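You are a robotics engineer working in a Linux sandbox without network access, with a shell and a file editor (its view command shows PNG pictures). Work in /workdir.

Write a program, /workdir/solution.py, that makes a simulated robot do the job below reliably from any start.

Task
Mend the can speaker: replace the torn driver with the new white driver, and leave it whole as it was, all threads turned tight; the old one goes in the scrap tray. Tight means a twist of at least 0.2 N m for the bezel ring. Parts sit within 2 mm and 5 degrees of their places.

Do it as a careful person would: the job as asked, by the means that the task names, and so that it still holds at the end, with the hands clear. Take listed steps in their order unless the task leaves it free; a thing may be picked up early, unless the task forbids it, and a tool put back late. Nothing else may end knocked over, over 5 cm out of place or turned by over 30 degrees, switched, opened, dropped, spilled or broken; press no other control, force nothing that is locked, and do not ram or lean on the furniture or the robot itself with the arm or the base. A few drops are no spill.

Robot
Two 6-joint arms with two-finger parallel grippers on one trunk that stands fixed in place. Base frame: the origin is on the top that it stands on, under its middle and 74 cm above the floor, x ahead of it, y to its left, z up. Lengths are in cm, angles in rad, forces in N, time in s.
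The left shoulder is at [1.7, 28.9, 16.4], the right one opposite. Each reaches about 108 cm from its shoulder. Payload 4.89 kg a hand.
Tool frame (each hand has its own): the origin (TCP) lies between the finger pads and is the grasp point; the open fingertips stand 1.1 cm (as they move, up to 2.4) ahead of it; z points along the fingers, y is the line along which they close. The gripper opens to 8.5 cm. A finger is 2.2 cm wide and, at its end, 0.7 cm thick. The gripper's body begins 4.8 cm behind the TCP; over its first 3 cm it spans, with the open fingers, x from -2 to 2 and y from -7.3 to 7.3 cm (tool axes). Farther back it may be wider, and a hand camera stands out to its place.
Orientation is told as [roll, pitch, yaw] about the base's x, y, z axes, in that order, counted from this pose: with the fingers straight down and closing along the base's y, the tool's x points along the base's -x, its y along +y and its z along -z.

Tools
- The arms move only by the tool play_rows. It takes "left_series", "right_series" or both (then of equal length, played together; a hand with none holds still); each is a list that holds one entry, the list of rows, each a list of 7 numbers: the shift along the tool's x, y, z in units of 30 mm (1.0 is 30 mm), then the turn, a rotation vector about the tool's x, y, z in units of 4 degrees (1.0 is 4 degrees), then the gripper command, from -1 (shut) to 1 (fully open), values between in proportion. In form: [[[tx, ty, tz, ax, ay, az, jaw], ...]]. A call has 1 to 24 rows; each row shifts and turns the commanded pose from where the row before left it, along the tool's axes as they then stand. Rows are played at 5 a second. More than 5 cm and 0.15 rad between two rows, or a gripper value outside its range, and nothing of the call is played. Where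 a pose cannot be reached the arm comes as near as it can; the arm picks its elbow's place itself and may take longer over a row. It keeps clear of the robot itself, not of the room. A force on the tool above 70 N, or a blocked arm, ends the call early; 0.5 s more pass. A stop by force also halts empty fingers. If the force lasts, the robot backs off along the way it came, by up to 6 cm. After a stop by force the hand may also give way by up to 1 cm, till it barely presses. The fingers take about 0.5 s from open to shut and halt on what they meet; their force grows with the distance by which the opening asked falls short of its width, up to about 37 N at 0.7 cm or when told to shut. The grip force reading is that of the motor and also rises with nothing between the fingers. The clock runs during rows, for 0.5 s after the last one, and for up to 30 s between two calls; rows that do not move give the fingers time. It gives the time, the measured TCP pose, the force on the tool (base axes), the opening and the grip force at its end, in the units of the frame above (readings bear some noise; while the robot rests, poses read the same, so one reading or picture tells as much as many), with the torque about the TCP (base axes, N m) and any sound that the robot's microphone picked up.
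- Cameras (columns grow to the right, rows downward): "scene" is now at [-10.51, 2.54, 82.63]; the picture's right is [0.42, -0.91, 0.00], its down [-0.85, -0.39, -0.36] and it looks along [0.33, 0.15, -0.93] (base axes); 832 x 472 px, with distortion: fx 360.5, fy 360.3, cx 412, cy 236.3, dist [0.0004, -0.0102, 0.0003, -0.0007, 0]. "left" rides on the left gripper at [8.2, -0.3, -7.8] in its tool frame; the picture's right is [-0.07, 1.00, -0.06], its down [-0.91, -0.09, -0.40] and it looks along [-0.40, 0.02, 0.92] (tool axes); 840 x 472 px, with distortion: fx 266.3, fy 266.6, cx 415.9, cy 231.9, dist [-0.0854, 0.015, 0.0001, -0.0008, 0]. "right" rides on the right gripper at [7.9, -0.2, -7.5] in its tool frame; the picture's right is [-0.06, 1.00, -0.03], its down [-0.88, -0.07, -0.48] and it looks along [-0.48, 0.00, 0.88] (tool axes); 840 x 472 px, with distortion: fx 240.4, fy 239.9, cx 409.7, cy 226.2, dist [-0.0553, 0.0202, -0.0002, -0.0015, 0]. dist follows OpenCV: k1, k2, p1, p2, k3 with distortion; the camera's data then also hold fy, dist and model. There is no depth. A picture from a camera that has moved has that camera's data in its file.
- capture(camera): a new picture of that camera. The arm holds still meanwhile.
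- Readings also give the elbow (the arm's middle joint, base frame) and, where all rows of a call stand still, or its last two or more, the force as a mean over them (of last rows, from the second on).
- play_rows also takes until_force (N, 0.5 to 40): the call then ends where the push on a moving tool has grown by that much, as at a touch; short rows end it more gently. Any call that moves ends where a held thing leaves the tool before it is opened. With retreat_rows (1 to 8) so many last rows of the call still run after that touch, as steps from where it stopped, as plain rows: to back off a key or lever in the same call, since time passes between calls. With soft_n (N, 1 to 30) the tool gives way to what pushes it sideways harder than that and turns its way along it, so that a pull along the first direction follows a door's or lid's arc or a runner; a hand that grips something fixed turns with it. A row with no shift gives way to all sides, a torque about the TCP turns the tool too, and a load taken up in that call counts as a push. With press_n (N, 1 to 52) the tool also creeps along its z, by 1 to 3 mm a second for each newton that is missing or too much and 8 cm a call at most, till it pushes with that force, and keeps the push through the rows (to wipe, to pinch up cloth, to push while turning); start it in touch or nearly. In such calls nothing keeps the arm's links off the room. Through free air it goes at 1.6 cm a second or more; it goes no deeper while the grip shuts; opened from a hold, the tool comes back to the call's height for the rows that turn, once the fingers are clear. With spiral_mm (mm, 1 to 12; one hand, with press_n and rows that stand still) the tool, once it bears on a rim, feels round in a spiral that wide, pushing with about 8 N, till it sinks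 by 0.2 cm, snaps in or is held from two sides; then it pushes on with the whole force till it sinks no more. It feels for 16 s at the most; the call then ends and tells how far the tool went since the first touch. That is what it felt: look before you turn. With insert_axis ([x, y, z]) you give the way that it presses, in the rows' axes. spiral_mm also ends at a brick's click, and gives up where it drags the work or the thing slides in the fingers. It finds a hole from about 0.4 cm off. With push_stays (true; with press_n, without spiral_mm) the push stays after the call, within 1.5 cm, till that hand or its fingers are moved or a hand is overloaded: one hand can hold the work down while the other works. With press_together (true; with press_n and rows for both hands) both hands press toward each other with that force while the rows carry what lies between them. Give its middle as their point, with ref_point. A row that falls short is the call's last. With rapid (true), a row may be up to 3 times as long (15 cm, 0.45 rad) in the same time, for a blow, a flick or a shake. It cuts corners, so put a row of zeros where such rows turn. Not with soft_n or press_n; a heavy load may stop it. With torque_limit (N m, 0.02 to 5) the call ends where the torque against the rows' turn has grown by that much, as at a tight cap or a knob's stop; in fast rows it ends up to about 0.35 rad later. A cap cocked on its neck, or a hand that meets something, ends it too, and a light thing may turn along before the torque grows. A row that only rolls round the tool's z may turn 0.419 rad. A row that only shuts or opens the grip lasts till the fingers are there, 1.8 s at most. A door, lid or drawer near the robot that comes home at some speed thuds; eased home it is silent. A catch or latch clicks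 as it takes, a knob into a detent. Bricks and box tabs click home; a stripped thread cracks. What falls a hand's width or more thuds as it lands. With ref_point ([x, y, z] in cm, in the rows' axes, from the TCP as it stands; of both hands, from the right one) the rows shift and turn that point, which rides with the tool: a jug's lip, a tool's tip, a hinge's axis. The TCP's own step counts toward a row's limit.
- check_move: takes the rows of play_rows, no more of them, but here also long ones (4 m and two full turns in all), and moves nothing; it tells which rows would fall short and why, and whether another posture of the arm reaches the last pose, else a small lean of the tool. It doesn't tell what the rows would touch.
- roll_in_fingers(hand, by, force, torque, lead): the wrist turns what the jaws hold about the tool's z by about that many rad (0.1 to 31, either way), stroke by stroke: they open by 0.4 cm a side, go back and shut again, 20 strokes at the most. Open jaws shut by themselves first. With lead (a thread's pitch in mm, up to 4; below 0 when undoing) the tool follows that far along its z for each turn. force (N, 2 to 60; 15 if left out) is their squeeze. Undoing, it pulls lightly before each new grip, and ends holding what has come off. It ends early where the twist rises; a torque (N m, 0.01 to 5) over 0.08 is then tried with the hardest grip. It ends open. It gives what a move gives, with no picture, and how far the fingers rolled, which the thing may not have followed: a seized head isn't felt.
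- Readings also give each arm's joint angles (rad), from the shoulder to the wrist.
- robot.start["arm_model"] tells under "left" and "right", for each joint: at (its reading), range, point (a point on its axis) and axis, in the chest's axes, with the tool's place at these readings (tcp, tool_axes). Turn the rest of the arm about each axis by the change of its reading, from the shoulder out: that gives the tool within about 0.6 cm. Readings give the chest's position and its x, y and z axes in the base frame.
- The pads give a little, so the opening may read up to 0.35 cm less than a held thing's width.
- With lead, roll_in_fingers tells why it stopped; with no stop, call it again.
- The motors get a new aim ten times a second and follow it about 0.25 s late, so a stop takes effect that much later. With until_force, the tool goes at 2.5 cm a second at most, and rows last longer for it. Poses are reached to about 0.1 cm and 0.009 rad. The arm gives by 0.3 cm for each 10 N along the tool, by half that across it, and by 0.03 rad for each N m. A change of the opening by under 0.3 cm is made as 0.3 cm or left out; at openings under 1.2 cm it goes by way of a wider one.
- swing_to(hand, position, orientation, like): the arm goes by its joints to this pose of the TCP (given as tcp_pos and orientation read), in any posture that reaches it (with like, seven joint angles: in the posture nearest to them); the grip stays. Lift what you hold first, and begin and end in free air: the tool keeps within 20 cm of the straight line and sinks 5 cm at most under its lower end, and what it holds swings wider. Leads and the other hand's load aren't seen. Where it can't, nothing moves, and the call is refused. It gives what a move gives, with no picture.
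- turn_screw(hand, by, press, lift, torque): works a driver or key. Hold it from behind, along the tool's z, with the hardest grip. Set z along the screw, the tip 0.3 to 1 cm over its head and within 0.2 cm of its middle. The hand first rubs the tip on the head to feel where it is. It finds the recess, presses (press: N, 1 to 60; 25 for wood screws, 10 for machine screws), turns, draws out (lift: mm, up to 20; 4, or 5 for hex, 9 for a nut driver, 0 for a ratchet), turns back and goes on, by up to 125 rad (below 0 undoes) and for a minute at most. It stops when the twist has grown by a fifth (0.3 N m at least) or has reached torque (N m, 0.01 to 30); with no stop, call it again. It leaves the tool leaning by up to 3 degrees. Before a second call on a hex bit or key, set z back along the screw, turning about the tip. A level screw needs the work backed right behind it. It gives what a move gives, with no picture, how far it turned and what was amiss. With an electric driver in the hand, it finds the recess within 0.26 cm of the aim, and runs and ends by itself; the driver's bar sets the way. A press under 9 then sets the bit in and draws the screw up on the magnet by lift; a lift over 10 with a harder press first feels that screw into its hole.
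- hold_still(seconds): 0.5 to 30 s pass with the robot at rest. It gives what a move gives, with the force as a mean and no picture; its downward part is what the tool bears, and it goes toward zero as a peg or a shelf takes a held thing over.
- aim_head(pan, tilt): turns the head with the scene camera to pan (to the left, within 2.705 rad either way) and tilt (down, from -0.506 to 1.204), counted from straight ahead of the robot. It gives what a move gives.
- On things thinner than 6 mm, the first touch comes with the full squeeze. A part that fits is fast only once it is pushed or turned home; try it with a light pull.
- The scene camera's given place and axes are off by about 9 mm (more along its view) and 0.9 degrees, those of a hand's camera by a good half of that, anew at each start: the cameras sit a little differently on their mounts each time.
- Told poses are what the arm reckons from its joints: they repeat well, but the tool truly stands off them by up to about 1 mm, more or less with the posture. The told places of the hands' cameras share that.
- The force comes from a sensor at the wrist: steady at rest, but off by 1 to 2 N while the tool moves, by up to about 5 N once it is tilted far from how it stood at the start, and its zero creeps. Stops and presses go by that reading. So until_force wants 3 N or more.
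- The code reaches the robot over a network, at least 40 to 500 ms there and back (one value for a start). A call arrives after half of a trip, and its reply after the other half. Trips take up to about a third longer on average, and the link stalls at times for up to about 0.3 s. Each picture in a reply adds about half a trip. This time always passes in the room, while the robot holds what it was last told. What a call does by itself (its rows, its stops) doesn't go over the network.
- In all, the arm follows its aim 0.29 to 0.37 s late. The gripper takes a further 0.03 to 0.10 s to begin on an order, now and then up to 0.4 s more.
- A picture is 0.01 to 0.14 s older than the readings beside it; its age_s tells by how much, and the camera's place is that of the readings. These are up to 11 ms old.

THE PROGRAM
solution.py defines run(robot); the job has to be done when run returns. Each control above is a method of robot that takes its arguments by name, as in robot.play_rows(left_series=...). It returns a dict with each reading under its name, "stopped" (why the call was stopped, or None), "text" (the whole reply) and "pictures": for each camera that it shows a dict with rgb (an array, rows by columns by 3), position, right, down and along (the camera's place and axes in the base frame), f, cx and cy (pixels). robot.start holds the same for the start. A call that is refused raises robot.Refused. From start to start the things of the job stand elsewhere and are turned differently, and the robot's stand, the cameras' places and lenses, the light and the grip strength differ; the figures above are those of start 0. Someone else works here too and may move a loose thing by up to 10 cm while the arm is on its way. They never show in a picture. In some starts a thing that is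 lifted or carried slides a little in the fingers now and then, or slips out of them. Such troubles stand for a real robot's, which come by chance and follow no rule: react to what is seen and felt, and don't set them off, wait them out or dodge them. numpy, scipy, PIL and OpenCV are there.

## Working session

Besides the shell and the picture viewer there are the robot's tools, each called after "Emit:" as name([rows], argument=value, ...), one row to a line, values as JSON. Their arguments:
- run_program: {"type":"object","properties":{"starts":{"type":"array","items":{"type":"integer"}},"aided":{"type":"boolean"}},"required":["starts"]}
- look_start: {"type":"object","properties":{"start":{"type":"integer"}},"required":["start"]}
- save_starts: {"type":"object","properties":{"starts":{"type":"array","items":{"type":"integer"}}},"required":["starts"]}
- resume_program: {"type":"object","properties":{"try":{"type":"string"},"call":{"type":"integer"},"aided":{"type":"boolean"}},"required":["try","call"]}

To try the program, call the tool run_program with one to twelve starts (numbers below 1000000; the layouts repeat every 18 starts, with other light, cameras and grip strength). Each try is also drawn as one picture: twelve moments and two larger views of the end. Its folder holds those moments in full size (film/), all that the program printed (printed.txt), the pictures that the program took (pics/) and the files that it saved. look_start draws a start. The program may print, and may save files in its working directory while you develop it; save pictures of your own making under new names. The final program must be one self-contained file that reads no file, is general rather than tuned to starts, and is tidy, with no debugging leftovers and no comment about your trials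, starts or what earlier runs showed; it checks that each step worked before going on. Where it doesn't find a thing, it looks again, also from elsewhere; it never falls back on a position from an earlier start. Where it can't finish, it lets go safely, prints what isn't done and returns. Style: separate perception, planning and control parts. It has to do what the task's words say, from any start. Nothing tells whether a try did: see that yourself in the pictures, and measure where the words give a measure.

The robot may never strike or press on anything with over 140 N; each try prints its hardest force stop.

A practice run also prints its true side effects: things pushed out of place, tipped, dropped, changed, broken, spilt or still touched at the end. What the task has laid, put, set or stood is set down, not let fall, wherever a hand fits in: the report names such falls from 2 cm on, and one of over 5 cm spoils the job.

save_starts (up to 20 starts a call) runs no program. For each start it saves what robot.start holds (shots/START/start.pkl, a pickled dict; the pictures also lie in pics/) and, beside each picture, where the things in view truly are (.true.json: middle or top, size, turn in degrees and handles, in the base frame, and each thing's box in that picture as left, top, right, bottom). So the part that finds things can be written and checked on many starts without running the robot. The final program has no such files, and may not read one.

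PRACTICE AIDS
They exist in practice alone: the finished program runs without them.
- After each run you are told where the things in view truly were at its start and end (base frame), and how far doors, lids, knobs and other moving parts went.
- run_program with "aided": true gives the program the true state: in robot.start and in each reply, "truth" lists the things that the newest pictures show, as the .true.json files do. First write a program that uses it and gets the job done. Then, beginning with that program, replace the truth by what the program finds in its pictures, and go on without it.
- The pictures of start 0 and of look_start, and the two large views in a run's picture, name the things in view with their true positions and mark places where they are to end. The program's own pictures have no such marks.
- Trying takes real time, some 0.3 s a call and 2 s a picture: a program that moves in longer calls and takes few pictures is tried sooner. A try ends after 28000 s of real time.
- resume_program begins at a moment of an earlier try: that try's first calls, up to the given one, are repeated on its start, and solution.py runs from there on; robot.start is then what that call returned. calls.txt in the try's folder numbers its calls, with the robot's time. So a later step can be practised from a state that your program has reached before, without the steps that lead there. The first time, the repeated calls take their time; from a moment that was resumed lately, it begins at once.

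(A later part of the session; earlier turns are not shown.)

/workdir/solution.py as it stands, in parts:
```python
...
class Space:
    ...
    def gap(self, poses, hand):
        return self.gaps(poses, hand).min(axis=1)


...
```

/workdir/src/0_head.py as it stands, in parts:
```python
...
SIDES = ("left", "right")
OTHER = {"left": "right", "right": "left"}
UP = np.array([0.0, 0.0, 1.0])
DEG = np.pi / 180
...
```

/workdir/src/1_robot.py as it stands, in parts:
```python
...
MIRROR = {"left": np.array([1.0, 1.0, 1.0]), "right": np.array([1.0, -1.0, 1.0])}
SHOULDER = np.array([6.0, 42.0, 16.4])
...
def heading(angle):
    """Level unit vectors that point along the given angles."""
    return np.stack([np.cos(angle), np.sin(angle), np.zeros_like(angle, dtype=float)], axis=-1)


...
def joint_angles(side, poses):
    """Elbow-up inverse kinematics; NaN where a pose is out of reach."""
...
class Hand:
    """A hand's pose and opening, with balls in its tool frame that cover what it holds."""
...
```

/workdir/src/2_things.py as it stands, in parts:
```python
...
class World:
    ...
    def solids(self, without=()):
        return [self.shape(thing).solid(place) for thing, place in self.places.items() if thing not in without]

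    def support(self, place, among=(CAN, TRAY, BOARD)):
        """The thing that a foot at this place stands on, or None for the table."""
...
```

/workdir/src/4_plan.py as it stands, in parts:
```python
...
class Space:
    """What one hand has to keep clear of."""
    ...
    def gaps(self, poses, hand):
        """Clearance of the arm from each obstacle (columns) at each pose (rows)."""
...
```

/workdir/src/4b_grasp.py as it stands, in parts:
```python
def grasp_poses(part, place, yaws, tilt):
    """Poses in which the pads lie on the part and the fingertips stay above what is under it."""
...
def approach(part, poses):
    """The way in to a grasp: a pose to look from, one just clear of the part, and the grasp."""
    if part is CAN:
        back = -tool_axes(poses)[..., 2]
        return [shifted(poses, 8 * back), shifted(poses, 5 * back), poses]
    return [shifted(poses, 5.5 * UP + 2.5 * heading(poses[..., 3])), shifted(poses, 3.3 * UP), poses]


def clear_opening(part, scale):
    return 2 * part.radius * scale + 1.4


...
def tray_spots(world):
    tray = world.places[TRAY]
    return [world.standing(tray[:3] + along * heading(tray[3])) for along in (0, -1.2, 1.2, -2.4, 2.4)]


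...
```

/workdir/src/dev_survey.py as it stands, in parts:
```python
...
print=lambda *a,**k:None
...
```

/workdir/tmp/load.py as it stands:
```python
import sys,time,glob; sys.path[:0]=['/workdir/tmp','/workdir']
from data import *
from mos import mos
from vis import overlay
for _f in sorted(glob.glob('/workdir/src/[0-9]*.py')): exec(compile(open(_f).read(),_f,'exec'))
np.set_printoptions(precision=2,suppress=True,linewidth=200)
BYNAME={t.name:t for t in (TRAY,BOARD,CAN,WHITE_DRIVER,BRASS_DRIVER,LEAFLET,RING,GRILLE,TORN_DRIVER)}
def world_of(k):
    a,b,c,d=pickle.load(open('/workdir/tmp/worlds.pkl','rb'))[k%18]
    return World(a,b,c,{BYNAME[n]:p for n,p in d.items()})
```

```bash
cd /workdir && ls; ls runs/013_start10 runs/014_start0; cat tmp/data.py tmp/vis.py mos.py rep.py; python3 - <<'EOF'
exec(open('tmp/load.py').read())
for k in range(18):
    w=world_of(k)
    print(k,'sc %.2f'%w.scale,w.front_edge,' '.join('%s%s'%(t.name[:5],p[[0,1,3]] if isinstance(t,Panel) else p[:2]) for t,p in w.places.items()))
EOF
```

```text
cal.py
cal2.py
ex0.py
kin.py
lib0.py
m0.py
model0.py
mos.py
pics
rep.py
runs
shots
solution.py
src
start0
t1.py
tmp
runs/013_start10:
calls.txt
film
film.png
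pics
printed.txt
solution.py

runs/014_start0:
calls.txt
film
film.png
pics
printed.txt
solution.py
truth.pkl
import glob,json,pickle,cv2,numpy as np
def pic(f):
    d=json.load(open(f.replace('.png','.json'))); d['rgb']=cv2.imread(f)[...,::-1].copy(); return d
def survey(k):
    run=glob.glob(f'/workdir/runs/01[45]_start{k}')[0]
    return {c:pic(sorted(glob.glob(f'{run}/pics/*_{c}.png'))[-1]) for c in('scene','left','right')}
def truth(k):
    T={}
    for s in (k,k+18):
        for f in glob.glob(f'/workdir/shots/{s}/pics/*.true.json'):
            for t in json.load(open(f))['things']: T[t['name']]=t
    run=glob.glob(f'/workdir/runs/01[45]_start{k}')[0]
    out,_=pickle.load(open(run+'/truth.pkl','rb'))
    for c in out:
        for t in out[c]: T[t['name']]=t
    return T
import cv2,numpy as np
def overlay(v,items,centre,size=150,z=3):
    x,y=v.project(np.array(centre,float)); x=int(x);y=int(y)
    M=np.array([[z,0,-z*(x-size//2)],[0,z,-z*(y-size//2)]],float)
    im=cv2.warpAffine(np.ascontiguousarray(v.lens['rgb'][...,::-1]),M,(int(size*z),int(size*z)),flags=cv2.INTER_CUBIC)
    for shape,p in items:
        for pts,_,cue,w in shape.edges(p[None],v.eye,48):
            for a,b in zip(*v.project(pts[0])):
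                if np.isfinite(a): cv2.circle(im,tuple((M@[a,b,1]*8).astype(int)),7,(0,255,0) if w>0 else (255,0,255),-1,cv2.LINE_AA,3)
    return im
import sys,cv2,numpy as np
def mos(files,out,cols=2,scale=1.0,crop=None,label=True):
    ims=[]
    for f in files:
        im=cv2.imread(f) if isinstance(f,str) else f
        if crop: im=im[crop[1]:crop[3],crop[0]:crop[2]]
        im=cv2.resize(im,None,fx=scale,fy=scale,interpolation=cv2.INTER_CUBIC if scale>1 else cv2.INTER_AREA)
        if label and isinstance(f,str): cv2.putText(im,f[-34:],(3,12),0,0.4,(0,255,255),1)
        ims.append(im)
    h=max(i.shape[0] for i in ims);w=max(i.shape[1] for i in ims)
    rows=(len(ims)+cols-1)//cols
    M=np.zeros((rows*h,cols*w,3),np.uint8)
    for k,i in enumerate(ims): M[k//cols*h:k//cols*h+i.shape[0],k%cols*w:k%cols*w+i.shape[1]]=i
    cv2.imwrite(out,M)
if __name__=='__main__':
    mos(sys.argv[4:],sys.argv[1],int(sys.argv[2]),float(sys.argv[3]))
def rep(f,*pairs):
    s=open(f).read()
    for a,b in zip(pairs[::2],pairs[1::2]):
        assert s.count(a)==1,(s.count(a),a)
        s=s.replace(a,b)
    open(f,'w').write(s)
0 sc 1.00 [29.   -0.08] leafl[-15.65  -4.35   3.16] scrap[ 3.98 18.9  -1.44] spare[ 11.18 -23.48  -0.21] can[12.6 -0.5] white[  3.9 -26.5]
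1 sc 0.97 [29.    0.06] leafl[-21.2    4.35   2.88] scrap[12.82 19.65 -1.08] spare[  0.15 -18.67  -0.94] can[12.3 -4.3] white[ -0.3 -12.3]
2 sc 0.97 [59.5   0.16] leafl[40.85 10.35  0.03] scrap[13.35 -9.6  -1.19] spare[22.95 36.75 -0.62] can[17.2  3. ] white[18.1 15.2]
3 sc 1.06 [60.   -0.26] leafl[44.45  6.   -0.08] scrap[15.97 -9.6  -1.38] spare[22.42 29.77  0.14] can[20.5 15.4] white[24.1  4. ] brass[21.  12.4]
4 sc 1.00 [30.    0.04] leafl[-18.05   0.     3.32] scrap[ 4.43 21.07  0.71] spare[ 10.42 -18.23  -0.1 ] can[10.4  9.7] white[ 13.6 -22.5]
5 sc 1.13 [29.5   0.04] leafl[-15.65   9.6    3.01] scrap[ 7.8  20.92 -1.08] spare[ 14.32 -22.12   1.4 ] can[13.1  2.5] white[ 16.7 -10.3] brass[ 16.6 -39.2]
6 sc 1.00 [34.5   0.12] leafl[-12.8   -0.75   3.04] scrap[14.78 18.23  1.38] spare[ 12.38 -17.48  -0.04] can[10.3  5.4] white[  3.5 -18.9]
7 sc 1.08 [56.5  0. ] leafl[38.9  13.95 -0.28] scrap[14.48 -9.15  0.92] spare[16.88 25.12 -1.44] can[21.1  5.4] white[13.2 22.9]
8 sc 0.99 [56.5  -0.22] leafl[38.75  6.   -0.16] scrap[ 12.38 -17.55  -1.38] spare[18.3 20.7 -1. ] can[9.5 8.7] white[14.4 -2.5]
9 sc 0.97 [55.    0.02] leafl[34.4   5.7  -0.08] scrap[ 10.65 -21.38  -1.44] spare[13.58 22.58  0.42] can[ 9.7 -7.3] white[15.  -2.8]
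10 sc 1.00 [33.   -0.04] leafl[-14.75  -3.6    3.06] scrap[ 9.9  16.58 -1.13] spare[ 12.15 -22.27   1.2 ] can[19.1  3.4] white[ 17.8 -11.3]
11 sc 1.13 [55.  0.] leafl[36.8  -9.6  -0.16] scrap[ 10.65 -26.92  -1.59] spare[18.38 19.95 -1.4 ] can[ 17.  -12.8] white[13.1 -0.7]
12 sc 0.99 [52.5  0. ] leafl[30.8  -1.65  0.  ] scrap[  9.97 -17.25   1.45] spare[ 6.15 20.17 -1.5 ] can[13.9  3.3] white[13.9 15.5]
13 sc 1.09 [33.5  -0.04] leafl[-13.55   8.85   3.19] scrap[13.05 28.35 -1.54] spare[ 10.12 -16.73  -0.14] can[ 2.9 11.5] white[  1.3 -20.4] brass[ 26.1 -37.2]
14 sc 1.11 [30.5  -0.12] leafl[-13.55  -8.85   3.27] scrap[ 6.9  15.38 -1.38] spare[ 12.15 -25.42  -1.42] can[10.4  1.4] white[  4.7 -25.7]
15 sc 0.99 [58.5  0.1] leafl[34.4  -3.15 -0.1 ] scrap[ 14.25 -26.7   -0.9 ] spare[ 9.68 21.82 -1.2 ] can[  8.6 -12.6] white[15.1 -0.5]
16 sc 1.09 [33.5   0.12] leafl[-17.15  -0.3    2.94] scrap[15.45 17.02  1.57] spare[ 12.38 -23.25   1.46] can[13.9 -3.5] white[  2.3 -15.1]
17 sc 1.06 [58.    0.12] leafl[42.8   4.8  -0.27] scrap[16.42 -9.15 -1.57] spare[21.45 28.95 -1.42] can[24.  5.] white[27.3 11. ]
```

```bash
cd /workdir && cat runs/013_start10/solution.py | head -150; cat runs/010_start10/printed.txt | head -60
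```

```text
import numpy as np, cv2, pickle
from scipy.spatial.transform import Rotation as Rot
np.set_printoptions(precision=3,suppress=True,linewidth=160)
DOWN=np.diag([-1.,1.,-1.])
def rz(a): return Rot.from_rotvec([0,0,a]).as_matrix()
def ry(a): return Rot.from_rotvec([0,a,0]).as_matrix()
def rx(a): return Rot.from_rotvec([a,0,0]).as_matrix()
def R_of(o): return Rot.from_euler('xyz',o).as_matrix()@DOWN
class B:
    def __init__(s,robot):
        s.r=robot; s.last=robot.start; s.jaw={h:(1. if robot.start[h+'_gripper_width']>8 else -1.) for h in('left','right')}
    def pose(s,h): return np.array(s.last[h+'_tcp_pos']),R_of(s.last[h+'_orientation'])
    def upd(s,r):
        s.last={**s.last,**r}; return r
    def rows(s,h,p1,R1=None,step=4.,astep=.13,p0=None,R0=None):
        if p0 is None: p0,R0=s.pose(h)
        if R1 is None: R1=R0
        p1=np.array(p1,float)
        w=Rot.from_matrix(R0.T@R1).as_rotvec()
        n=int(max(1,np.ceil(np.linalg.norm(p1-p0)/step),np.ceil(np.linalg.norm(w)/astep)))
        out=[]
        for i in range(n):
            R=R0@Rot.from_rotvec(w*i/n).as_matrix()
            out.append([*map(float,R.T@(p1-p0)/n/3),*map(float,np.degrees(w/n)/4),float(s.jaw[h])])
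        return out
    def play(s,h,rows,**k):
        for i in range(0,len(rows),24):
            r=s.upd(s.r.play_rows(**{h+'_series':[rows[i:i+24]]},**k))
            if r['stopped']: print('STOP',h,r['stopped']); break
        return r
    def move(s,h,p,R=None,step=4.,astep=.13,**k):
        r=s.play(h,s.rows(h,p,R,step,astep),**k)
        s.show(h,'move %s'%np.array(p)); return r
    def show(s,h,t=''):
        L=s.last
        print(t,h,'t',L['t'],L[h+'_tcp_pos'],L[h+'_orientation'],'F',L[h+'_force'],'M',L[h+'_moment'],'w',L[h+'_gripper_width'],L[h+'_grip_force'],'q',L[h+'_joint angles'])
    def grip(s,h,w,n=1):
        s.jaw[h]=float(np.clip(w/8.5*2-1,-1,1)); r=s.play(h,[[0,0,0,0,0,0,s.jaw[h]]]*n); s.show(h,'grip %.2f'%w); return r
    def cap(s,c):
        r=s.r.capture(camera=c); s.upd(r); return r
    def truth(s,n):
        t=s.last['truth']
        t=t['things'] if isinstance(t,dict) else t
        for x in t:
            if x['name']==n: return x
MIR=np.array([1.,-1.,1.]); BASE=np.array([6.,42.,16.4]); UP=np.array([0,0,1.])
LIM=np.array([[-2.96706, 2.96706], [-1.65806, 1.95477], [0.03491, 2.86234], [-1.15192, 4.76475], [0.15, 2.96706], [-3.05433, 3.05433]])
def dot(a,b): return np.sum(a*b,-1)
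def ik(side,p,R):
    p=np.atleast_2d(p); R=np.broadcast_to(R,(len(p),3,3))
    if side=='right': p=p*MIR; R=R*MIR[:,None]*MIR[None,:]
    x,z=R[:,:,0],R[:,:,2]
    c=p-24.2*z-BASE; d=np.hypot(c[:,0],c[:,1])
    with np.errstate(invalid='ignore'):
        psi=np.arctan2(c[:,1],c[:,0])+np.arcsin(13.4/d)
        u=np.c_[np.cos(psi),np.sin(psi),0*psi]; n=np.cross(UP,u)
        q4=np.arccos(np.clip(-dot(z,n),-1,1)); b=np.arctan2(-dot(z,u),-z[:,2])
        e=np.cos(b)[:,None]*u-np.sin(b)[:,None]*UP
        w=c-10*e; r,h=dot(w,u),w[:,2]
        q2=np.arccos((r*r+h*h-42.5**2-39.2**2)/(2*42.5*39.2))
        q1=np.arctan2(r,h)-np.arctan2(39.2*np.sin(q2),42.5+39.2*np.cos(q2))
        q5=np.arctan2(-dot(x,np.cross(z,-e)),-dot(x,e))
    return np.c_[-psi,q1,q2,q1+q2-b,q4,q5]
def tip(w):
    s=.6556-(8.5-w)/11.43
    return 1.1+5.45*(np.sqrt(1-s*s)-.755)
def hand_spheres(w):
    t=tip(w); S=[]
    for s in(-1,1):
        for z in(.6,1.6,2.6,3.6):
            for x in(-.45,.45): S.append([x,s*(w/2+.7),t-z,.7])
        S+=[[0,s*(w/2+.7),t-5,1.5],[0,s*(w/2+2.1),t-5.4,1.5],[0,s*(w/4+3.7),t/2-7,1.5],[0,s*(5+w/14),t-9.9,1.5],[0,s*(1.3+w/6),-6.4,2.1],[0,s*2.6,-8.8,2.3]]
        S+=[[-4.3,s*.8,-9,1.45],[-4.3,s*.8,-11,1.45]]
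    S+=[[0,0,-6.6,2.1],[0,0,-10.6,3.8],[0,0,-13,3.9],[8.5,-.2,-9,1.9],[5.8,0,-10.3,1.2]]
    return np.array(S)
def spheres(side,q,w):
    q=np.atleast_2d(q)
    if q.shape[1]==7: q=q[:,[0,1,3,4,5,6]]
    c=lambda a:np.cos(a)[:,None]; s=lambda a:np.sin(a)[:,None]
    u=np.c_[np.cos(q[:,0]),-np.sin(q[:,0]),0*q[:,0]]; n=np.cross(UP,u)
    up=s(q[:,1])*u+c(q[:,1])*UP; a=q[:,1]+q[:,2]; fo=s(a)*u+c(a)*UP; b=a-q[:,3]
    e=c(b)*u-s(b)*UP; f=-c(b)*UP-s(b)*u
    el=BASE-.7*n+42.5*up; w1=el+39.2*fo; w2=w1-12.7*n; w3=w2+10*e
    z=f*s(q[:,4])-n*c(q[:,4]); y0=np.cross(z,-e); x=-e*c(q[:,5])-y0*s(q[:,5]); y=np.cross(z,x)
    p=w3+24.2*z; R=np.stack([x,y,z],-1)
    caps=[('base',BASE-10*UP+0*n,BASE+2*UP+0*n,6,4),('shoulder',BASE-3.8*n,BASE-15.8*n,6,4),('upper',BASE-13.8*n+4*up,BASE-13.8*n+40*up,5,10),('elbow',el-2*n,el-14*n,5.5,4),('fore',el+fo,el+39*fo,3.8,12),('w1',w1+2*n,w1-12*n,4,5),('w2',w2-e,w2+11*e,4,5),('w3',w3-2*z,w3+8.5*z,4,5)]
    P=[];r=[];names=[]
    for nm,a,b,rad,k in caps:
        P.append(a[:,None]+np.linspace(0,1,k)[None,:,None]*(b-a)[:,None]); r+=[rad]*k; names+=[nm]*k
    H=hand_spheres(w); P.append(p[:,None]+np.einsum('nij,kj->nki',R,H[:,:3])); r+=list(H[:,3])
    names+=(['finger']*8+['link']*6+['box']*2)*2+['body']*3+['cam']*2
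    P=np.concatenate(P,1)
    return (P*MIR if side=='right' else P),np.array(r),np.array(names)
def sd_box(P,c,h):
    d=np.abs(P-c)-h; return np.linalg.norm(np.maximum(d,0),axis=-1)+np.minimum(d.max(-1),0)
def sd_cyl(P,c,r,z0,z1):
    d=np.stack([np.hypot(P[...,0]-c[0],P[...,1]-c[1])-r,np.abs(P[...,2]-(z0+z1)/2)-(z1-z0)/2],-1); return np.linalg.norm(np.maximum(d,0),axis=-1)+np.minimum(d.max(-1),0)
def sd_cap(P,a,b,r):
    a=np.array(a,float);b=np.array(b,float);t=np.clip((P-a)@(b-a)/((b-a)@(b-a)),0,1); return np.linalg.norm(P-a-t[...,None]*(b-a),axis=-1)-r
def mast(P): return np.stack([sd_cyl(P,(0,0),5.5,0,8),sd_box(P,[-2,0,9.2],[10,2.6,1.3]),sd_cap(P,[0,0,10],[-14,0,75],1.8)],-1)
def tool_R(az,tilt,flip=False):
    "az: side on which the hand leans; tilt from vertical; camera on the upper side unless flip"
    R=rz(az)@ry(tilt)@DOWN
    return R@rz(np.pi) if flip else R
def tr(b,c='right'):
    b.cap(c)
    print('   ',[(x['name'][:8],x['centre'],x['yaw'],x['tilt']) for x in b.last['truth'] if x['name'] in('can speaker','bezel ring','domed grille','torn driver','white driver')])
def extra(r): print('    ',[l for l in r['text'].split('\n') if not l.startswith(('left_','right_','chest','head','t:','left joints','right joints'))])
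def pose(c,az,tilt,flip,ahead):
    R=tool_R(np.radians(az),np.radians(tilt),flip); return np.array(c)-R[:,2]*ahead,R
def exact(b,h,p,R,step=2):
    b.play(h,b.rows(h,p,R,step))
    for i in range(3):
        p0,R0=b.pose(h); e=np.linalg.norm(p0-p); a=Rot.from_matrix(R0.T@R).magnitude()
        if e<.03 and a<.004: break
        b.play(h,b.rows(h,p,R))
    print('exact',h,i,np.array(p),b.pose(h)[0]-p,round(a,4),b.last[h+'_force'])
def turn(b,h,c,ang,n,dz=0,**k):
    p,R=b.pose(h); rows=[]; c=np.array(c)
    Q=rz(np.radians(ang)/n); d=Q@(p-c)+c-p+[0,0,dz/n]
    row=[*map(float,R.T@d/3),*map(float,R.T@[0,0,ang/n/4]),b.jaw[h]]
    r=b.play(h,[row]*n,**k); brief(b,h,'turn %d'%ang); return r
def brief(b,h,t):
    L=b.last; o='left' if h=='right' else 'right'
    print(t,L[h+'_tcp_pos'],'yaw %.1f'%np.degrees(L[h+'_orientation'][2]),'F',L[h+'_force'],'M',L[h+'_moment'],'w',L[h+'_gripper_width'],L[h+'_grip_force'],'| oF',L[o+'_force'],L[o+'_moment'][2])
def run(robot):
    b=B(robot); b.jaw['right']=-1
    c=np.array([19.12,3.32]); zt=-.5
    R=rz(np.radians(70))@DOWN
    for d in ([.25,0],[-.15,.2]):
        b.move('right',[*c,10],R,step=.3); exact(b,'right',[*(c+d),10],R); r=b.move('right',[*(c+d),7],R,step=.13,until_force=3); brief(b,'right','touch ring %s'%d)
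        r=b.play('right',[[0,0,0,0,0,0,-1]]*3,press_n=5,spiral_mm=4); brief(b,'right','spiral t=%.1f'%r['t']); extra(r); tr(b)
        r=b.move('right',b.pose('right')[0]*[1,1,0]+[0,0,7],R,step=.13,until_force=3); brief(b,'right','touch'); tr(b)
    r=b.play('right',[[0,0,0,0,0,0,-1]]*5,press_n=4); brief(b,'right','press'); extra(r)
    r=b.play('right',[[0,0,0,0,0,0,-1]]*5,press_n=4,push_stays=True); brief(b,'right','press stay'); extra(r)
    b.grip('right',6.6); b.move('right',[*c,13],R); tr(b)
    c=np.array(b.truth('can speaker')['centre'])[:2]
    G=np.array([c[0],c[1],6.5])
    p,R=pose(G,265,20,True,1.0); b.move('right',p+[0,-8,8],R)
    b.move('left',[27,18,20],rz(np.radians(-110))@DOWN);b.move('left',[27,18,20],rz(np.radians(20))@DOWN)
    pl,Rl=pose([c[0],c[1],zt+2.2],55,65,False,1.0)
    b.move('left',pl-Rl[:,2]*8+[0,0,12],Rl); b.move('left',pl-Rl[:,2]*6,Rl,step=2); exact(b,'left',pl,Rl,1)
    b.grip('left',6.2); b.grip('left',0,2)
    b.move('right',p+[0,0,4],R)
    for k in range(16):
        p,R=pose(G,265,20,True,1.0); b.move('right',p,R,step=1); b.grip('right',0); brief(b,'right','shut')
        r=turn(b,'right',G,-60,12,dz=-.05,torque_limit=.15); extra(r) if r['stopped'] or 'ound' in r['text'] else 0
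        tr(b)
        st=r['stopped']; b.grip('right',6.6); turn(b,'right',G,85-np.degrees(b.last['right_orientation'][2]),8)
        if st: break
 left t 159.2 [19.72, 4.08, 2.26] [0.002, 1.146, 0.964] F [1.5, -1.9, -0.6] M [0.23, -0.05, -0.4] w 5.51 27.5 q [0.227, 0.319, 0.0, 2.59, 2.222, 0.562, 0.799]
STOP left stopped in row 7 (left hand): the force on the tool changed by as much as was asked; the commanded pose now lies on the row's line, as far along as the tool got
move [19.72  4.08  1.96] left t 161.3 [19.7, 4.09, 2.09] [-0.002, 1.145, 0.962] F [1.4, -2.0, 1.5] M [0.25, -0.1, -0.4] w 5.51 27.7 q [0.227, 0.328, 0.0, 2.592, 2.232, 0.562, 0.799]
grip 8.50 left t 162.4 [19.7, 4.09, 2.09] [-0.002, 1.147, 0.961] F [1.5, -1.5, 1.1] M [0.18, -0.04, -0.35] w 8.53 0.0 q [0.227, 0.328, 0.0, 2.592, 2.232, 0.562, 0.799]
    [('can spea', [19.1, 3.3, 2.4], 121.0, 0), ('white dr', [17.8, -11.3, 0.8], 12.0, 0), ('domed gr', [19.2, 3.3, 6.4], 121.0, 0), ('bezel ri', [24.0, -6.0, 0.7], 30.0, 0), ('torn dri', [19.2, 3.3, 4.7], 121.0, 0)]
move [23.89  10.059  8.557] left t 163.8 [23.88, 10.09, 8.55] [-0.005, 1.145, 0.962] F [1.2, -2.0, 0.7] M [0.15, -0.04, -0.38] w 8.53 0.1 q [0.012, 0.054, 0.0, 2.494, 1.662, 0.714, 0.55]
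move [24.932 11.553 18.381] left t 165.2 [24.95, 11.46, 18.39] [0.012, 1.143, 0.97] F [1.1, -1.7, 0.8] M [0.15, -0.05, -0.36] w 8.53 0.0 q [-0.028, -0.173, 0.0, 2.335, 1.243, 0.754, 0.511]
move [27 18 20] left t 168.5 [27.05, 18.05, 20.03] [-0.002, -0.002, -0.349] F [0.1, -0.3, 0.0] M [0.0, 0.0, 0.02] w 8.53 0.1 q [0.414, -0.463, 0.0, 2.297, 1.836, 1.569, 0.066]
move [27 18 20] left t 171.8 [27.05, 18.01, 19.97] [0.0, -0.001, -1.923] F [0.2, -0.2, -0.1] M [-0.02, 0.01, -0.01] w 8.53 0.0 q [0.415, -0.461, 0.0, 2.297, 1.836, 1.569, -1.508]
move [24 12 16] left t 173.9 [23.94, 11.93, 16.06] [0.002, -0.909, -1.922] F [1.5, -0.8, -0.1] M [0.02, 0.1, -0.25] w 8.53 0.1 q [-0.054, -0.482, 0.0, 2.548, 1.604, 0.757, -2.176]
move [20.1  6.  10. ] left t 175.2 [20.15, 6.03, 9.96] [-0.007, -0.906, -1.911] F [1.3, -0.9, 0.3] M [0.07, 0.07, -0.23] w 8.53 0.0 q [0.209, -0.23, 0.0, 2.719, 2.313, 0.677, -1.789]
    [('can spea', [19.1, 3.3, 2.4], 121.0, 0), ('white dr', [17.8, -11.3, 0.8], 12.0, 0), ('domed gr', [19.2, 3.3, 6.4], 121.0, 0), ('bezel ri', [24.0, -6.0, 0.7], 30.0, 0), ('torn dri', [19.2, 3.3, 4.7], 121.0, 0)]
move [23.1 14.  13. ] left t 176.8 [23.1, 14.03, 12.99] [-0.002, -0.907, -1.915] F [0.4, -1.6, -0.5] M [0.07, 0.04, -0.2] w 8.53 0.0 q [-0.148, -0.487, 0.0, 2.62, 1.587, 0.803, -2.288]
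grip 5.80 right t 177.9 [23.77, -6.27, 10.99] [-0.007, -0.349, 0.955] F [-0.7, 0.1, -0.2] M [0.03, -0.11, -0.02] w 5.81 0.1 q [0.719, -0.197, 0.0, 2.553, 2.698, 1.497, -0.222]
move [19.1  3.3 13. ] right t 179.4 [19.07, 3.31, 12.99] [-0.003, 0.002, 1.225] F [0.4, -0.2, 0.1] M [0.04, 0.04, 0.03] w 5.81 0.0 q [1.004, 0.061, 0.0, 2.094, 2.155, 1.574, -0.22]
exact right 2 [19.1    3.3    7.926] [-0.02  -0.05  -0.066] 0.0024 [0.2, 0.1, -0.8]
grip 0.00 right t 186.0 [19.08, 3.29, 7.87] [0.003, 0.0, 1.223] F [0.0, 0.0, -0.5] M [-0.03, -0.03, 0.01] w 4.79 27.5 q [1.0, 0.145, 0.0, 2.162, 2.309, 1.567, -0.223]
move [19.1    3.3    8.926] right t 187.9 [19.05, 3.27, 8.97] [0.003, 0.0, 1.223] F [-0.2, -0.1, -1.0] M [0.01, -0.03, 0.01] w 4.79 27.6 q [1.0, 0.124, 0.0, 2.15, 2.274, 1.567, -0.223]
     []
move [19.1  3.3 13. ] right t 189.0 [19.09, 3.29, 13.04] [0.0, 0.005, 1.224] F [-0.5, 0.0, -0.4] M [-0.01, -0.05, 0.0] w 4.79 27.7 q [1.002, 0.061, 0.0, 2.091, 2.149, 1.573, -0.222]
    [('can spea', [19.1, 3.3, 2.4], 121.0, 0), ('white dr', [17.8, -11.3, 0.8], 12.0, 0), ('domed gr', [19.1, 3.3, 11.7], 122.0, 2), ('bezel ri', [24.0, -6.0, 0.7], 30.0, 0), ('torn dri', [19.1, 3.3, 4.7], 122.0, 0)]
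move [12 -8 13] right t 190.6 [12.0, -7.94, 12.95] [0.0, 0.005, 1.224] F [0.1, 0.0, -1.1] M [-0.02, 0.01, 0.01] w 4.79 27.9 q [0.998, -0.278, 0.0, 2.388, 2.105, 1.573, -0.225]
move [12.  -8.   2.7] right t 192.5 [11.97, -7.95, 2.72] [-0.002, -0.011, 1.215] F [-0.4, -0.3, -0.7] M [0.05, -0.07, 0.03] w 4.79 28.1 q [1.0, -0.021, 0.0, 2.55, 2.539, 1.571, -0.216]
STOP right stopped in row 13 (right hand): the force on the tool changed by as much as was asked; the commanded pose now lies on the row's line, as far along as the tool got
move [12.  -8.   0.7] right t 195.6 [12.01, -7.91, 1.66] [-0.002, 0.0, 1.225] F [-0.2, 0.5, 0.2] M [-0.09, -0.05, 0.01] w 4.79 28.1 q [1.0, 0.019, 0.0, 2.553, 2.574, 1.573, -0.223]
grip 6.00 right t 196.8 [12.02, -7.91, 1.66] [-0.002, 0.0, 1.223] F [0.1, 0.3, 0.2] M [-0.06, -0.01, 0.01] w 5.98 0.1 q [1.0, 0.019, 0.0, 2.553, 2.574, 1.573, -0.223]
move [12 -8  9] right t 197.9 [11.98, -8.06, 9.02] [-0.002, -0.002, 1.223] F [-0.3, -0.2, -0.2] M [0.03, -0.06, 0.02] w 5.98 0.1 q [0.998, -0.204, 0.0, 2.461, 2.258, 1.573, -0.227]
    [('can spea', [19.1, 3.3, 2.4], 121.0, 0), ('white dr', [17.8, -11.3, 0.8], 12.0, 0), ('domed gr', [12.0, -7.9, 0.2], 123.0, 0), ('bezel ri', [24.0, -6.0, 0.7], 30.0, 0), ('torn dri', [19.1, 3.3, 4.7], 122.0, 0)]
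move [12 -8 13] right t 199.0 [12.07, -8.0, 12.96] [0.007, 0.002, 1.215] F [-0.3, -0.1, -0.4] M [0.02, -0.07, 0.0] w 5.98 0.1 q [0.991, -0.283, 0.0, 2.389, 2.105, 1.564, -0.225]
move [20.1  6.  10. ] left t 200.3 [20.07, 6.02, 10.0] [-0.002, -0.907, -1.92] F [1.8, -1.1, 0.7] M [0.12, 0.09, -0.28] w 8.53 0.1 q [0.209, -0.234, 0.0, 2.719, 2.307, 0.675, -1.796]
    [('can spea', [19.1, 3.3, 2.4], 121.0, 0), ('white dr', [17.8, -11.3, 0.8], 12.0, 0), ('domed gr', [12.0, -7.9, 0.2], 123.0, 0), ('bezel ri', [24.0, -6.0, 0.7], 30.0, 0), ('torn dri', [19.1, 3.3, 4.7], 122.0, 0)]
move [23.1 14.  13. ] left t 201.7 [23.15, 13.93, 12.99] [0.004, -0.911, -1.918] F [0.7, -1.8, 0.1] M [0.12, 0.0, -0.22] w 8.53 0.1 q [-0.147, -0.483, 0.0, 2.62, 1.59, 0.799, -2.29]
grip 5.40 right t 202.8 [12.07, -7.99, 12.95] [0.007, 0.002, 1.217] F [-0.2, 0.0, -0.5] M [0.01, -0.04, 0.0] w 5.41 0.1 q [0.991, -0.281, 0.0, 2.389, 2.103, 1.564, -0.225]
move [19.1  3.3 13. ] right t 204.3 [19.01, 3.33, 12.96] [0.0, 0.0, 1.222] F [-0.4, 0.0, -0.9] M [0.0, -0.09, 0.02] w 5.41 0.1 q [1.004, 0.059, 0.0, 2.096, 2.155, 1.571, -0.218]
exact right 1 [19.1   3.3   7.54] [0.01 0.01 0.01] 0.002 [0.1, 0.2, -0.3]
grip 0.00 right t 209.1 [19.11, 3.31, 7.56] [0.0, -0.002, 1.222] F [0.3, 0.2, -0.1] M [-0.06, 0.01, 0.01] w 4.35 27.5 q [1.002, 0.152, 0.0, 2.168, 2.321, 1.571, -0.22]
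move [19.1   3.3   8.54] right t 210.8 [19.09, 3.3, 8.54] [0.0, -0.002, 1.222] F [0.1, 0.0, -1.2] M [0.0, -0.02, -0.01] w 4.35 28.0 q [1.0, 0.133, 0.0, 2.155, 2.292, 1.571, -0.222]
     []
move [19.1  3.3 13. ] right t 211.9 [19.11, 3.3, 13.04] [-0.004, 0.007, 1.222] F [0.2, -0.3, -1.0] M [0.04, 0.0, 0.02] w 4.35 28.1 q [1.004, 0.061, 0.0, 2.091, 2.147, 1.574, -0.218]
    [('can spea', [19.1, 3.3, 2.4], 121.0, 0), ('white dr', [17.8, -11.3, 0.8], 12.0, 0), ('domed gr', [12.0, -7.9, 0.2], 123.0, 0), ('bezel ri', [24.0, -6.0, 0.7], 30.0, 0), ('torn dri', [19.1, 3.3, 10.2], 122.0, 1)]
move [ 22 -18  13] right t 214.0 [22.04, -17.97, 12.8] [0.004, 0.0, 1.223] F [0.2, 0.8, -1.7] M [-0.12, 0.01, 0.01] w 4.35 27.8 q [0.499, -0.48, 0.0, 2.501, 2.018, 1.569, -0.724]
move [ 22.  -18.    4.6] right t 215.8 [22.04, -17.97, 4.65] [-0.002, -0.004, 1.222] F [-0.1, 0.4, -0.7] M [-0.06, -0.04, 0.03] w 4.35 27.3 q [0.499, -0.271, 0.0, 2.658, 2.391, 1.571, -0.723]
STOP right stopped in row 3 (right hand): the force on the tool changed by as much as was asked; the commanded pose now lies on the row's line, as far along as the tool got
move [ 22.  -18.    2.6] right t 217.0 [22.03, -17.96, 4.61] [-0.002, -0.004, 1.222] F [0.2, 0.2, 0.0] M [-0.02, -0.02, 0.02] w 4.35 27.4 q [0.499, -0.271, 0.0, 2.658, 2.393, 1.571, -0.723]
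grip 6.00 right t 218.1 [22.03, -17.97, 4.61] [-0.002, -0.004, 1.222] F [0.1, 0.1, -0.3] M [-0.03, -0.01, 0.01] w 6.05 0.0 q [0.499, -0.271, 0.0, 2.658, 2.393, 1.571, -0.723]
move [ 22 -18   9] right t 219.2 [22.0, -17.99, 9.0] [-0.003, -0.004, 1.222] F [0.3, 0.1, -0.9] M [-0.03, 0.02, -0.01] w 6.05 0.0 q [0.499, -0.407, 0.0, 2.583, 2.18, 1.571, -0.723]
    [('can spea', [19.1, 3.3, 2.4], 121.0, 0), ('white dr', [17.8, -11.3, 0.8], 12.0, 0), ('domed gr', [12.0, -7.9, 0.2], 123.0, 0), ('bezel ri', [24.0, -6.0, 0.7], 30.0, 0), ('torn dri', [22.9, -15.9, 1.2], 136.0, 63)]
move [ 22 -18  13] right t 220.5 [22.0, -18.01, 13.0] [0.003, 0.004, 1.222] F [-0.1, 0.0, -0.5] M [-0.02, -0.04, 0.0] w 6.05 0.0 q [0.499, -0.483, 0.0, 2.498, 2.007, 1.571, -0.723]
move [20.1  6.  10. ] left t 221.8 [20.12, 6.0, 10.0] [-0.002, -0.908, -1.92] F [1.7, -1.0, 0.1] M [0.08, 0.1, -0.28] w 8.53 0.1 q [0.209, -0.232, 0.0, 2.717, 2.309, 0.677, -1.796]
    [('can spea', [19.1, 3.3, 2.4], 121.0, 0), ('white dr', [17.8, -11.3, 0.8], 12.0, 0), ('domed gr', [12.0, -7.9, 0.2], 123.0, 0), ('bezel ri', [24.0, -6.0, 0.7], 30.0, 0), ('torn dri', [22.9, -15.9, 1.2], 136.0, 63)]
move [23.1 14.  13. ] left t 223.3 [23.03, 14.03, 13.01] [0.003, -0.911, -1.918] F [1.0, -1.7, 0.3] M [0.14, 0.02, -0.24] w 8.53 0.1 q [-0.152, -0.49, 0.0, 2.621, 1.58, 0.803, -2.297]
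move [19.1  3.3 10. ] right t 225.2 [19.07, 3.29, 9.99] [0.0, 0.002, 1.222] F [0.4, 0.5, -1.1] M [-0.08, 0.02, 0.01] w 6.05 0.1 q [1.002, 0.106, 0.0, 2.136, 2.243, 1.571, -0.222]
move [19.1  3.3 13. ] right t 226.2 [19.14, 3.31, 13.04] [0.002, -0.002, 1.222] F [-0.8, 0.7, 0.0] M [-0.11, -0.13, 0.0] w 6.05 0.1 q [0.998, 0.058, 0.0, 2.096, 2.155, 1.567, -0.223]
move [ 30 -15  20] right t 228.1 [29.94, -15.06, 19.92] [0.005, -0.005, 1.222] F [-0.4, 0.2, -0.5] M [-0.05, -0.06, 0.0] w 6.05 0.0 q [0.459, -0.33, 0.0, 2.224, 1.895, 1.564, -0.763]
move [20.1  6.  15. ] left t 229.4 [20.08, 6.0, 15.03] [-0.002, -0.906, -1.918] F [1.2, -0.8, 0.0] M [0.02, 0.06, -0.24] w 8.53 0.0 q [0.209, -0.417, 0.0, 2.634, 2.039, 0.677, -1.794]
move [ 20 -11  14] left t 231.2 [20.0, -11.05, 13.97] [-0.002, -0.907, -1.918] F [1.4, -0.6, 0.7] M [0.1, 0.08, -0.24] w 8.53 0.0 q [0.707, 0.201, 0.0, 2.381, 3.002, 0.74, -1.026]
move [ 24 -14  14] left t 234.3 [23.59, -13.55, 13.99] [0.079, -0.955, -3.02] F [-11.5, 17.6, 0.6] M [-1.15, -0.57, 0.17] w 8.43 0.1 q [0.733, 0.492, 0.0, 1.602, 1.405, 0.841, -2.517]
STOP left stopped in row 3 (right hand): the force on the tool passed its limit at 96 N (the readings are from after the stop) (hand on the other arm); the commanded pose is now the measured one
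move [ 22.  -14.5   5.5] left t 235.6 [23.33, -14.41, 10.77] [0.146, -0.866, -3.054] F [-5.1, 2.3, 7.4] M [-0.11, -0.59, -0.1] w 8.53 0.0 q [0.752, 0.49, 0.0, 1.688, 1.627, 0.852, -2.445]
move [ 24 -14  14] left t 237.5 [23.53, -13.76, 13.2] [-0.031, -0.995, -2.946] F [-16.1, 6.6, -18.8] M [-0.53, -0.22, 0.12] w 8.47 0.1 q [0.742, 0.543, 0.0, 1.548, 1.326, 0.855, -2.52]
```

View /workdir/runs/014_start0/film.png

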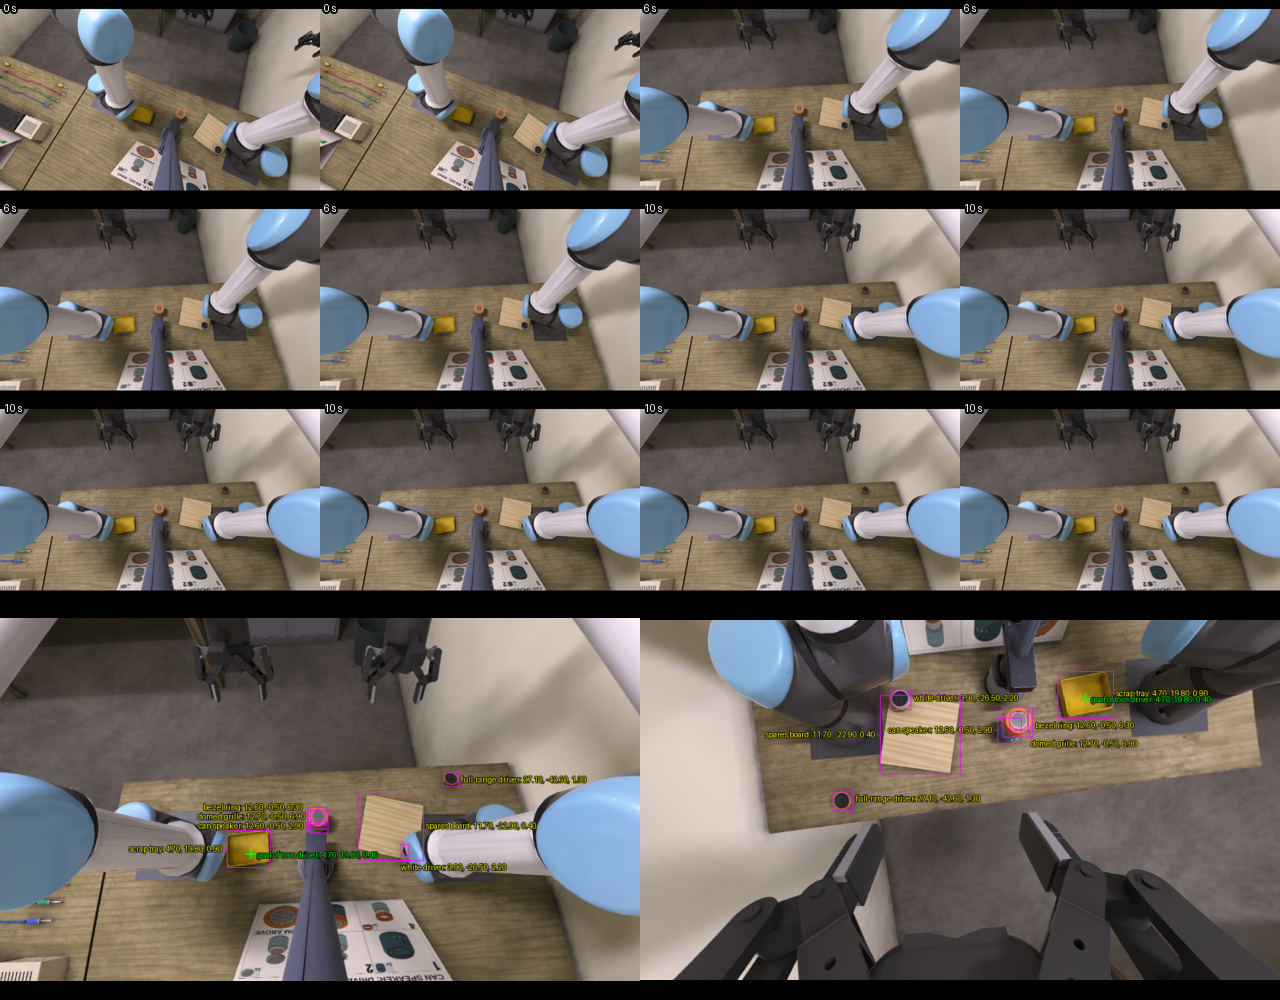

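```bash
cd /workdir && cat > tmp/t3.py <<'EOF'
exec(open('tmp/load.py').read())
R0=dict(REST)
def idle(side,psi,r,z,tilt=0.):
    a=heading(np.array(-psi*DEG)); inw=np.cross(a,UP)
    p=(SHOULDER+r*a+13.4*inw)*MIRROR[side]; p[2]=z
    return np.r_[p,-psi*DEG*MIRROR[side][1],tilt]
C={'rest':R0}
for psi,r,z,t in ((-25,22,40,0),(40,25,50,0),(65,25,55,0),(80,20,58,0),(65,45,60,-0.8)):
    C[(psi,r,z)]={s:idle(s,psi,r,z,t) for s in SIDES}
    p=C[(psi,r,z)]['left']; print(psi,p,joint_angles('left',p[None]),Space('left',0,[],Hand(R0['right'])).gaps(p,Hand(p)))
def best(w,part,pl,side,idl,tilt):
    space = Space(side, -np.inf, w.solids(without=(part, w.support(pl))), Hand(idl))
    hand = Hand(REST[side], clear_opening(part, w.scale))
    lookout, near, grasp = approach(part, grasp_poses(part, pl, YAWS, tilt*DEG))
    g=space.gap(np.vstack([lookout, near, grasp]), hand).reshape(3, -1).min(axis=0)
    return g.max()
for k in range(18):
    w=world_of(k); w.places.pop(BRASS_DRIVER,None)
    for part,pl in ((WHITE_DRIVER,w.places[WHITE_DRIVER]),(TORN_DRIVER,tray_spots(w)[0])):
        far='left' if pl[1]<0 else 'right'
        if max(best(w,part,pl,s,R0[OTHER[s]],0) for s in SIDES)>1.2: continue
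        print(k,part.name[:5],pl[:2],' | '.join(' '.join('%4.1f'%max(best(w,part,pl,far,c[OTHER[far]],t),best(w,part,pl,far,c[OTHER[far]],-t)) for t in (0,12,24)) for c in C.values()),' near',' '.join('%4.1f'%max(best(w,part,pl,OTHER[far],R0[far],t),best(w,part,pl,OTHER[far],R0[far],-t)) for t in (0,12,24,35)))
EOF
python3 tmp/t3.py
```

```text
-25 [31.6  39.15 40.    0.44  0.  ] [[-0.44 -0.62  1.85  1.22  1.57 -0.  ]] [[21.36 18.81 18.78  7.95  2.75 32.74  6.87 11.13]]
40 [16.54 15.67 50.   -0.7   0.  ] [[ 0.7  -0.46  1.5   1.04  1.57 -0.  ]] [[19.37 17.5  19.72 19.85 -3.33 27.49  6.66 10.87]]
65 [ 4.42 13.68 55.   -1.13  0.  ] [[ 1.13 -0.39  1.32  0.93  1.57 -0.  ]] [[24.34 22.94 24.67 10.24 -6.58 31.75  6.59 10.69]]
80 [-3.72 19.98 58.   -1.4   0.  ] [[ 1.4  -0.44  1.24  0.8   1.57  0.  ]] [[ 27.83  26.65  28.21  13.72 -10.02  37.1    6.64  10.38]]
65 [12.87 -4.45 60.   -1.13 -0.8 ] [[ 1.13 -0.39  1.59  2.01  1.57  0.  ]] [[24.36 22.96 24.69 12.83 -6.26 15.97  6.58 11.92]]
0 white [  3.9 -26.5] -8.3 -6.8 -5.9 | -10.8 -8.6 -5.2 | -4.5 -3.4 -1.3 | -0.3  1.1  3.4 |  2.0  3.0  3.9 | -0.3  1.1  3.4  near -inf -10.2 -6.9 -2.6
0 torn  [ 3.98 18.9 ] -2.8 -1.8 -1.3 | -6.8 -2.1 -0.9 |  0.4  1.2  2.6 |  1.6  6.1  7.2 |  1.6  6.9  7.3 |  1.6  6.1  7.0  near -14.0 -7.3 -0.4  4.8
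1 white [ -0.3 -12.3] -5.4 -0.4  0.5 | -5.4 -1.2  0.4 | -5.4 -0.3  2.3 | -5.4 -0.3  4.6 | -5.4 -0.3  4.6 | -5.4 -0.3  4.6  near -4.8  0.4  0.2  0.5
1 torn  [12.82 19.65]  1.0  1.8  3.5 | -3.7 -2.9 -2.3 |  5.7  6.5  8.4 |  7.6  9.0  8.8 |  7.6  9.0  8.8 |  7.6  7.3  6.6  near -6.6 -1.6  2.6  6.1
4 white [ 13.6 -22.5]  0.2  1.5  2.8 | -5.9 -4.9 -3.9 |  4.9  5.8  7.9 |  7.8  8.7  9.4 |  7.8  8.7  9.4 |  6.6  7.2  6.2  near -inf -1.6  1.9  5.6
4 torn  [ 4.43 21.07] -4.3 -3.3 -2.7 | -8.4 -3.8 -2.7 | -1.0 -0.3  1.3 |  3.5  4.9  4.0 |  3.5  4.9  4.7 |  3.5  4.9  4.0  near -inf -9.5 -2.4  1.7
5 torn  [ 7.8  20.92] -2.6 -2.0 -1.2 | -7.1 -4.3 -4.0 |  1.3  2.0  4.2 |  5.3  7.3  8.5 |  5.3  8.0  8.5 |  5.3  7.2  6.9  near -inf -6.7 -1.3  2.6
6 white [  3.5 -18.9] -2.9 -2.1 -1.6 | -7.1 -2.2 -1.0 |  0.1  0.8  1.8 |  1.3  2.0  1.8 |  1.3  2.0  1.8 |  1.3  2.0  1.8  near -14.0 -7.3 -0.3  1.7
7 white [13.2 22.9] -0.4  0.9  2.3 | -6.5 -5.5 -4.8 |  4.3  5.2  6.4 |  7.3  8.2  7.5 |  7.5  8.4  7.5 |  6.5  6.4  6.1  near -inf -1.8  1.6  5.3
9 torn  [ 10.65 -21.38] -1.6 -0.1  0.8 | -6.4 -4.7 -4.1 |  3.0  3.8  5.0 |  6.4  6.4  5.9 |  6.9  6.4  5.9 |  6.4  6.2  4.9  near -inf -3.2  0.7  3.9
10 torn  [ 9.9  16.58]  1.2  2.1  3.0 | -2.3 -0.6  0.0 |  3.8  6.6  6.5 |  3.8  7.7  7.3 |  3.8  7.7  7.3 |  3.8  7.4  6.3  near -7.0 -1.8  3.8  5.0
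11 white [13.1 -0.7]  1.0  2.1  2.9 |  1.0  2.1  2.9 |  1.0  2.1  2.9 |  1.0  2.1  2.9 |  1.0  2.1  2.9 |  1.0  2.1  2.9  near  1.0  2.1  2.8  2.8
11 torn  [ 10.65 -26.92] -3.9 -2.8 -1.3 | -10.4 -7.9 -7.9 | -0.2  1.1  3.3 |  2.7  3.8  4.3 |  3.2  4.0  5.0 |  2.7  3.8  4.1  near -inf -4.7 -1.2  1.9
12 torn  [  9.97 -17.25]  0.8  1.5  3.1 | -2.8 -1.4 -0.6 |  4.2  5.6  5.8 |  4.2  8.7  6.4 |  4.2  8.7  6.4 |  4.2  7.7  5.8  near -7.4 -2.2  3.4  6.5
13 white [  1.3 -20.4] -4.4 -3.5 -2.8 | -8.7 -3.7 -1.4 | -2.0 -0.9  0.2 |  1.8  4.3  3.9 |  1.8  5.0  4.5 |  1.8  4.3  4.0  near -17.5 -10.3 -2.7  3.2
13 torn  [13.05 28.35] -2.3 -1.3 -0.4 | -10.1 -8.0 -7.4 |  0.6  2.3  4.1 |  2.7  3.6  5.1 |  3.1  4.0  5.1 |  2.7  3.6  5.0  near -inf -4.2 -0.3  2.8
14 white [  4.7 -25.7] -7.3 -6.3 -5.2 | -11.2 -8.3 -5.8 | -3.7 -2.3 -0.1 |  0.6  2.1  4.2 |  2.8  3.7  4.7 |  0.7  2.1  4.2  near -inf -9.5 -6.1 -1.6
14 torn  [ 6.9  15.38]  0.6  1.7  1.7 | -2.4  0.5  1.0 |  1.1  2.7  2.3 |  1.1  3.4  3.3 |  1.1  3.4  3.3 |  1.1  3.4  3.3  near -7.8 -2.2  2.9  3.6
15 torn  [ 14.25 -26.7 ] -0.7  0.5  1.6 | -8.9 -7.1 -6.3 |  2.7  3.9  4.9 |  4.6  5.7  5.6 |  4.7  5.7  5.6 |  4.6  5.7  5.1  near -inf -1.4  1.8  4.7
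16 white [  2.3 -15.1] -2.3  0.2  1.3 | -3.7 -0.2  1.3 | -2.3  1.9  2.3 | -2.3  2.4  2.5 | -2.3  2.4  2.5 | -2.3  2.4  2.5  near -8.3 -2.1  1.3  1.4
```

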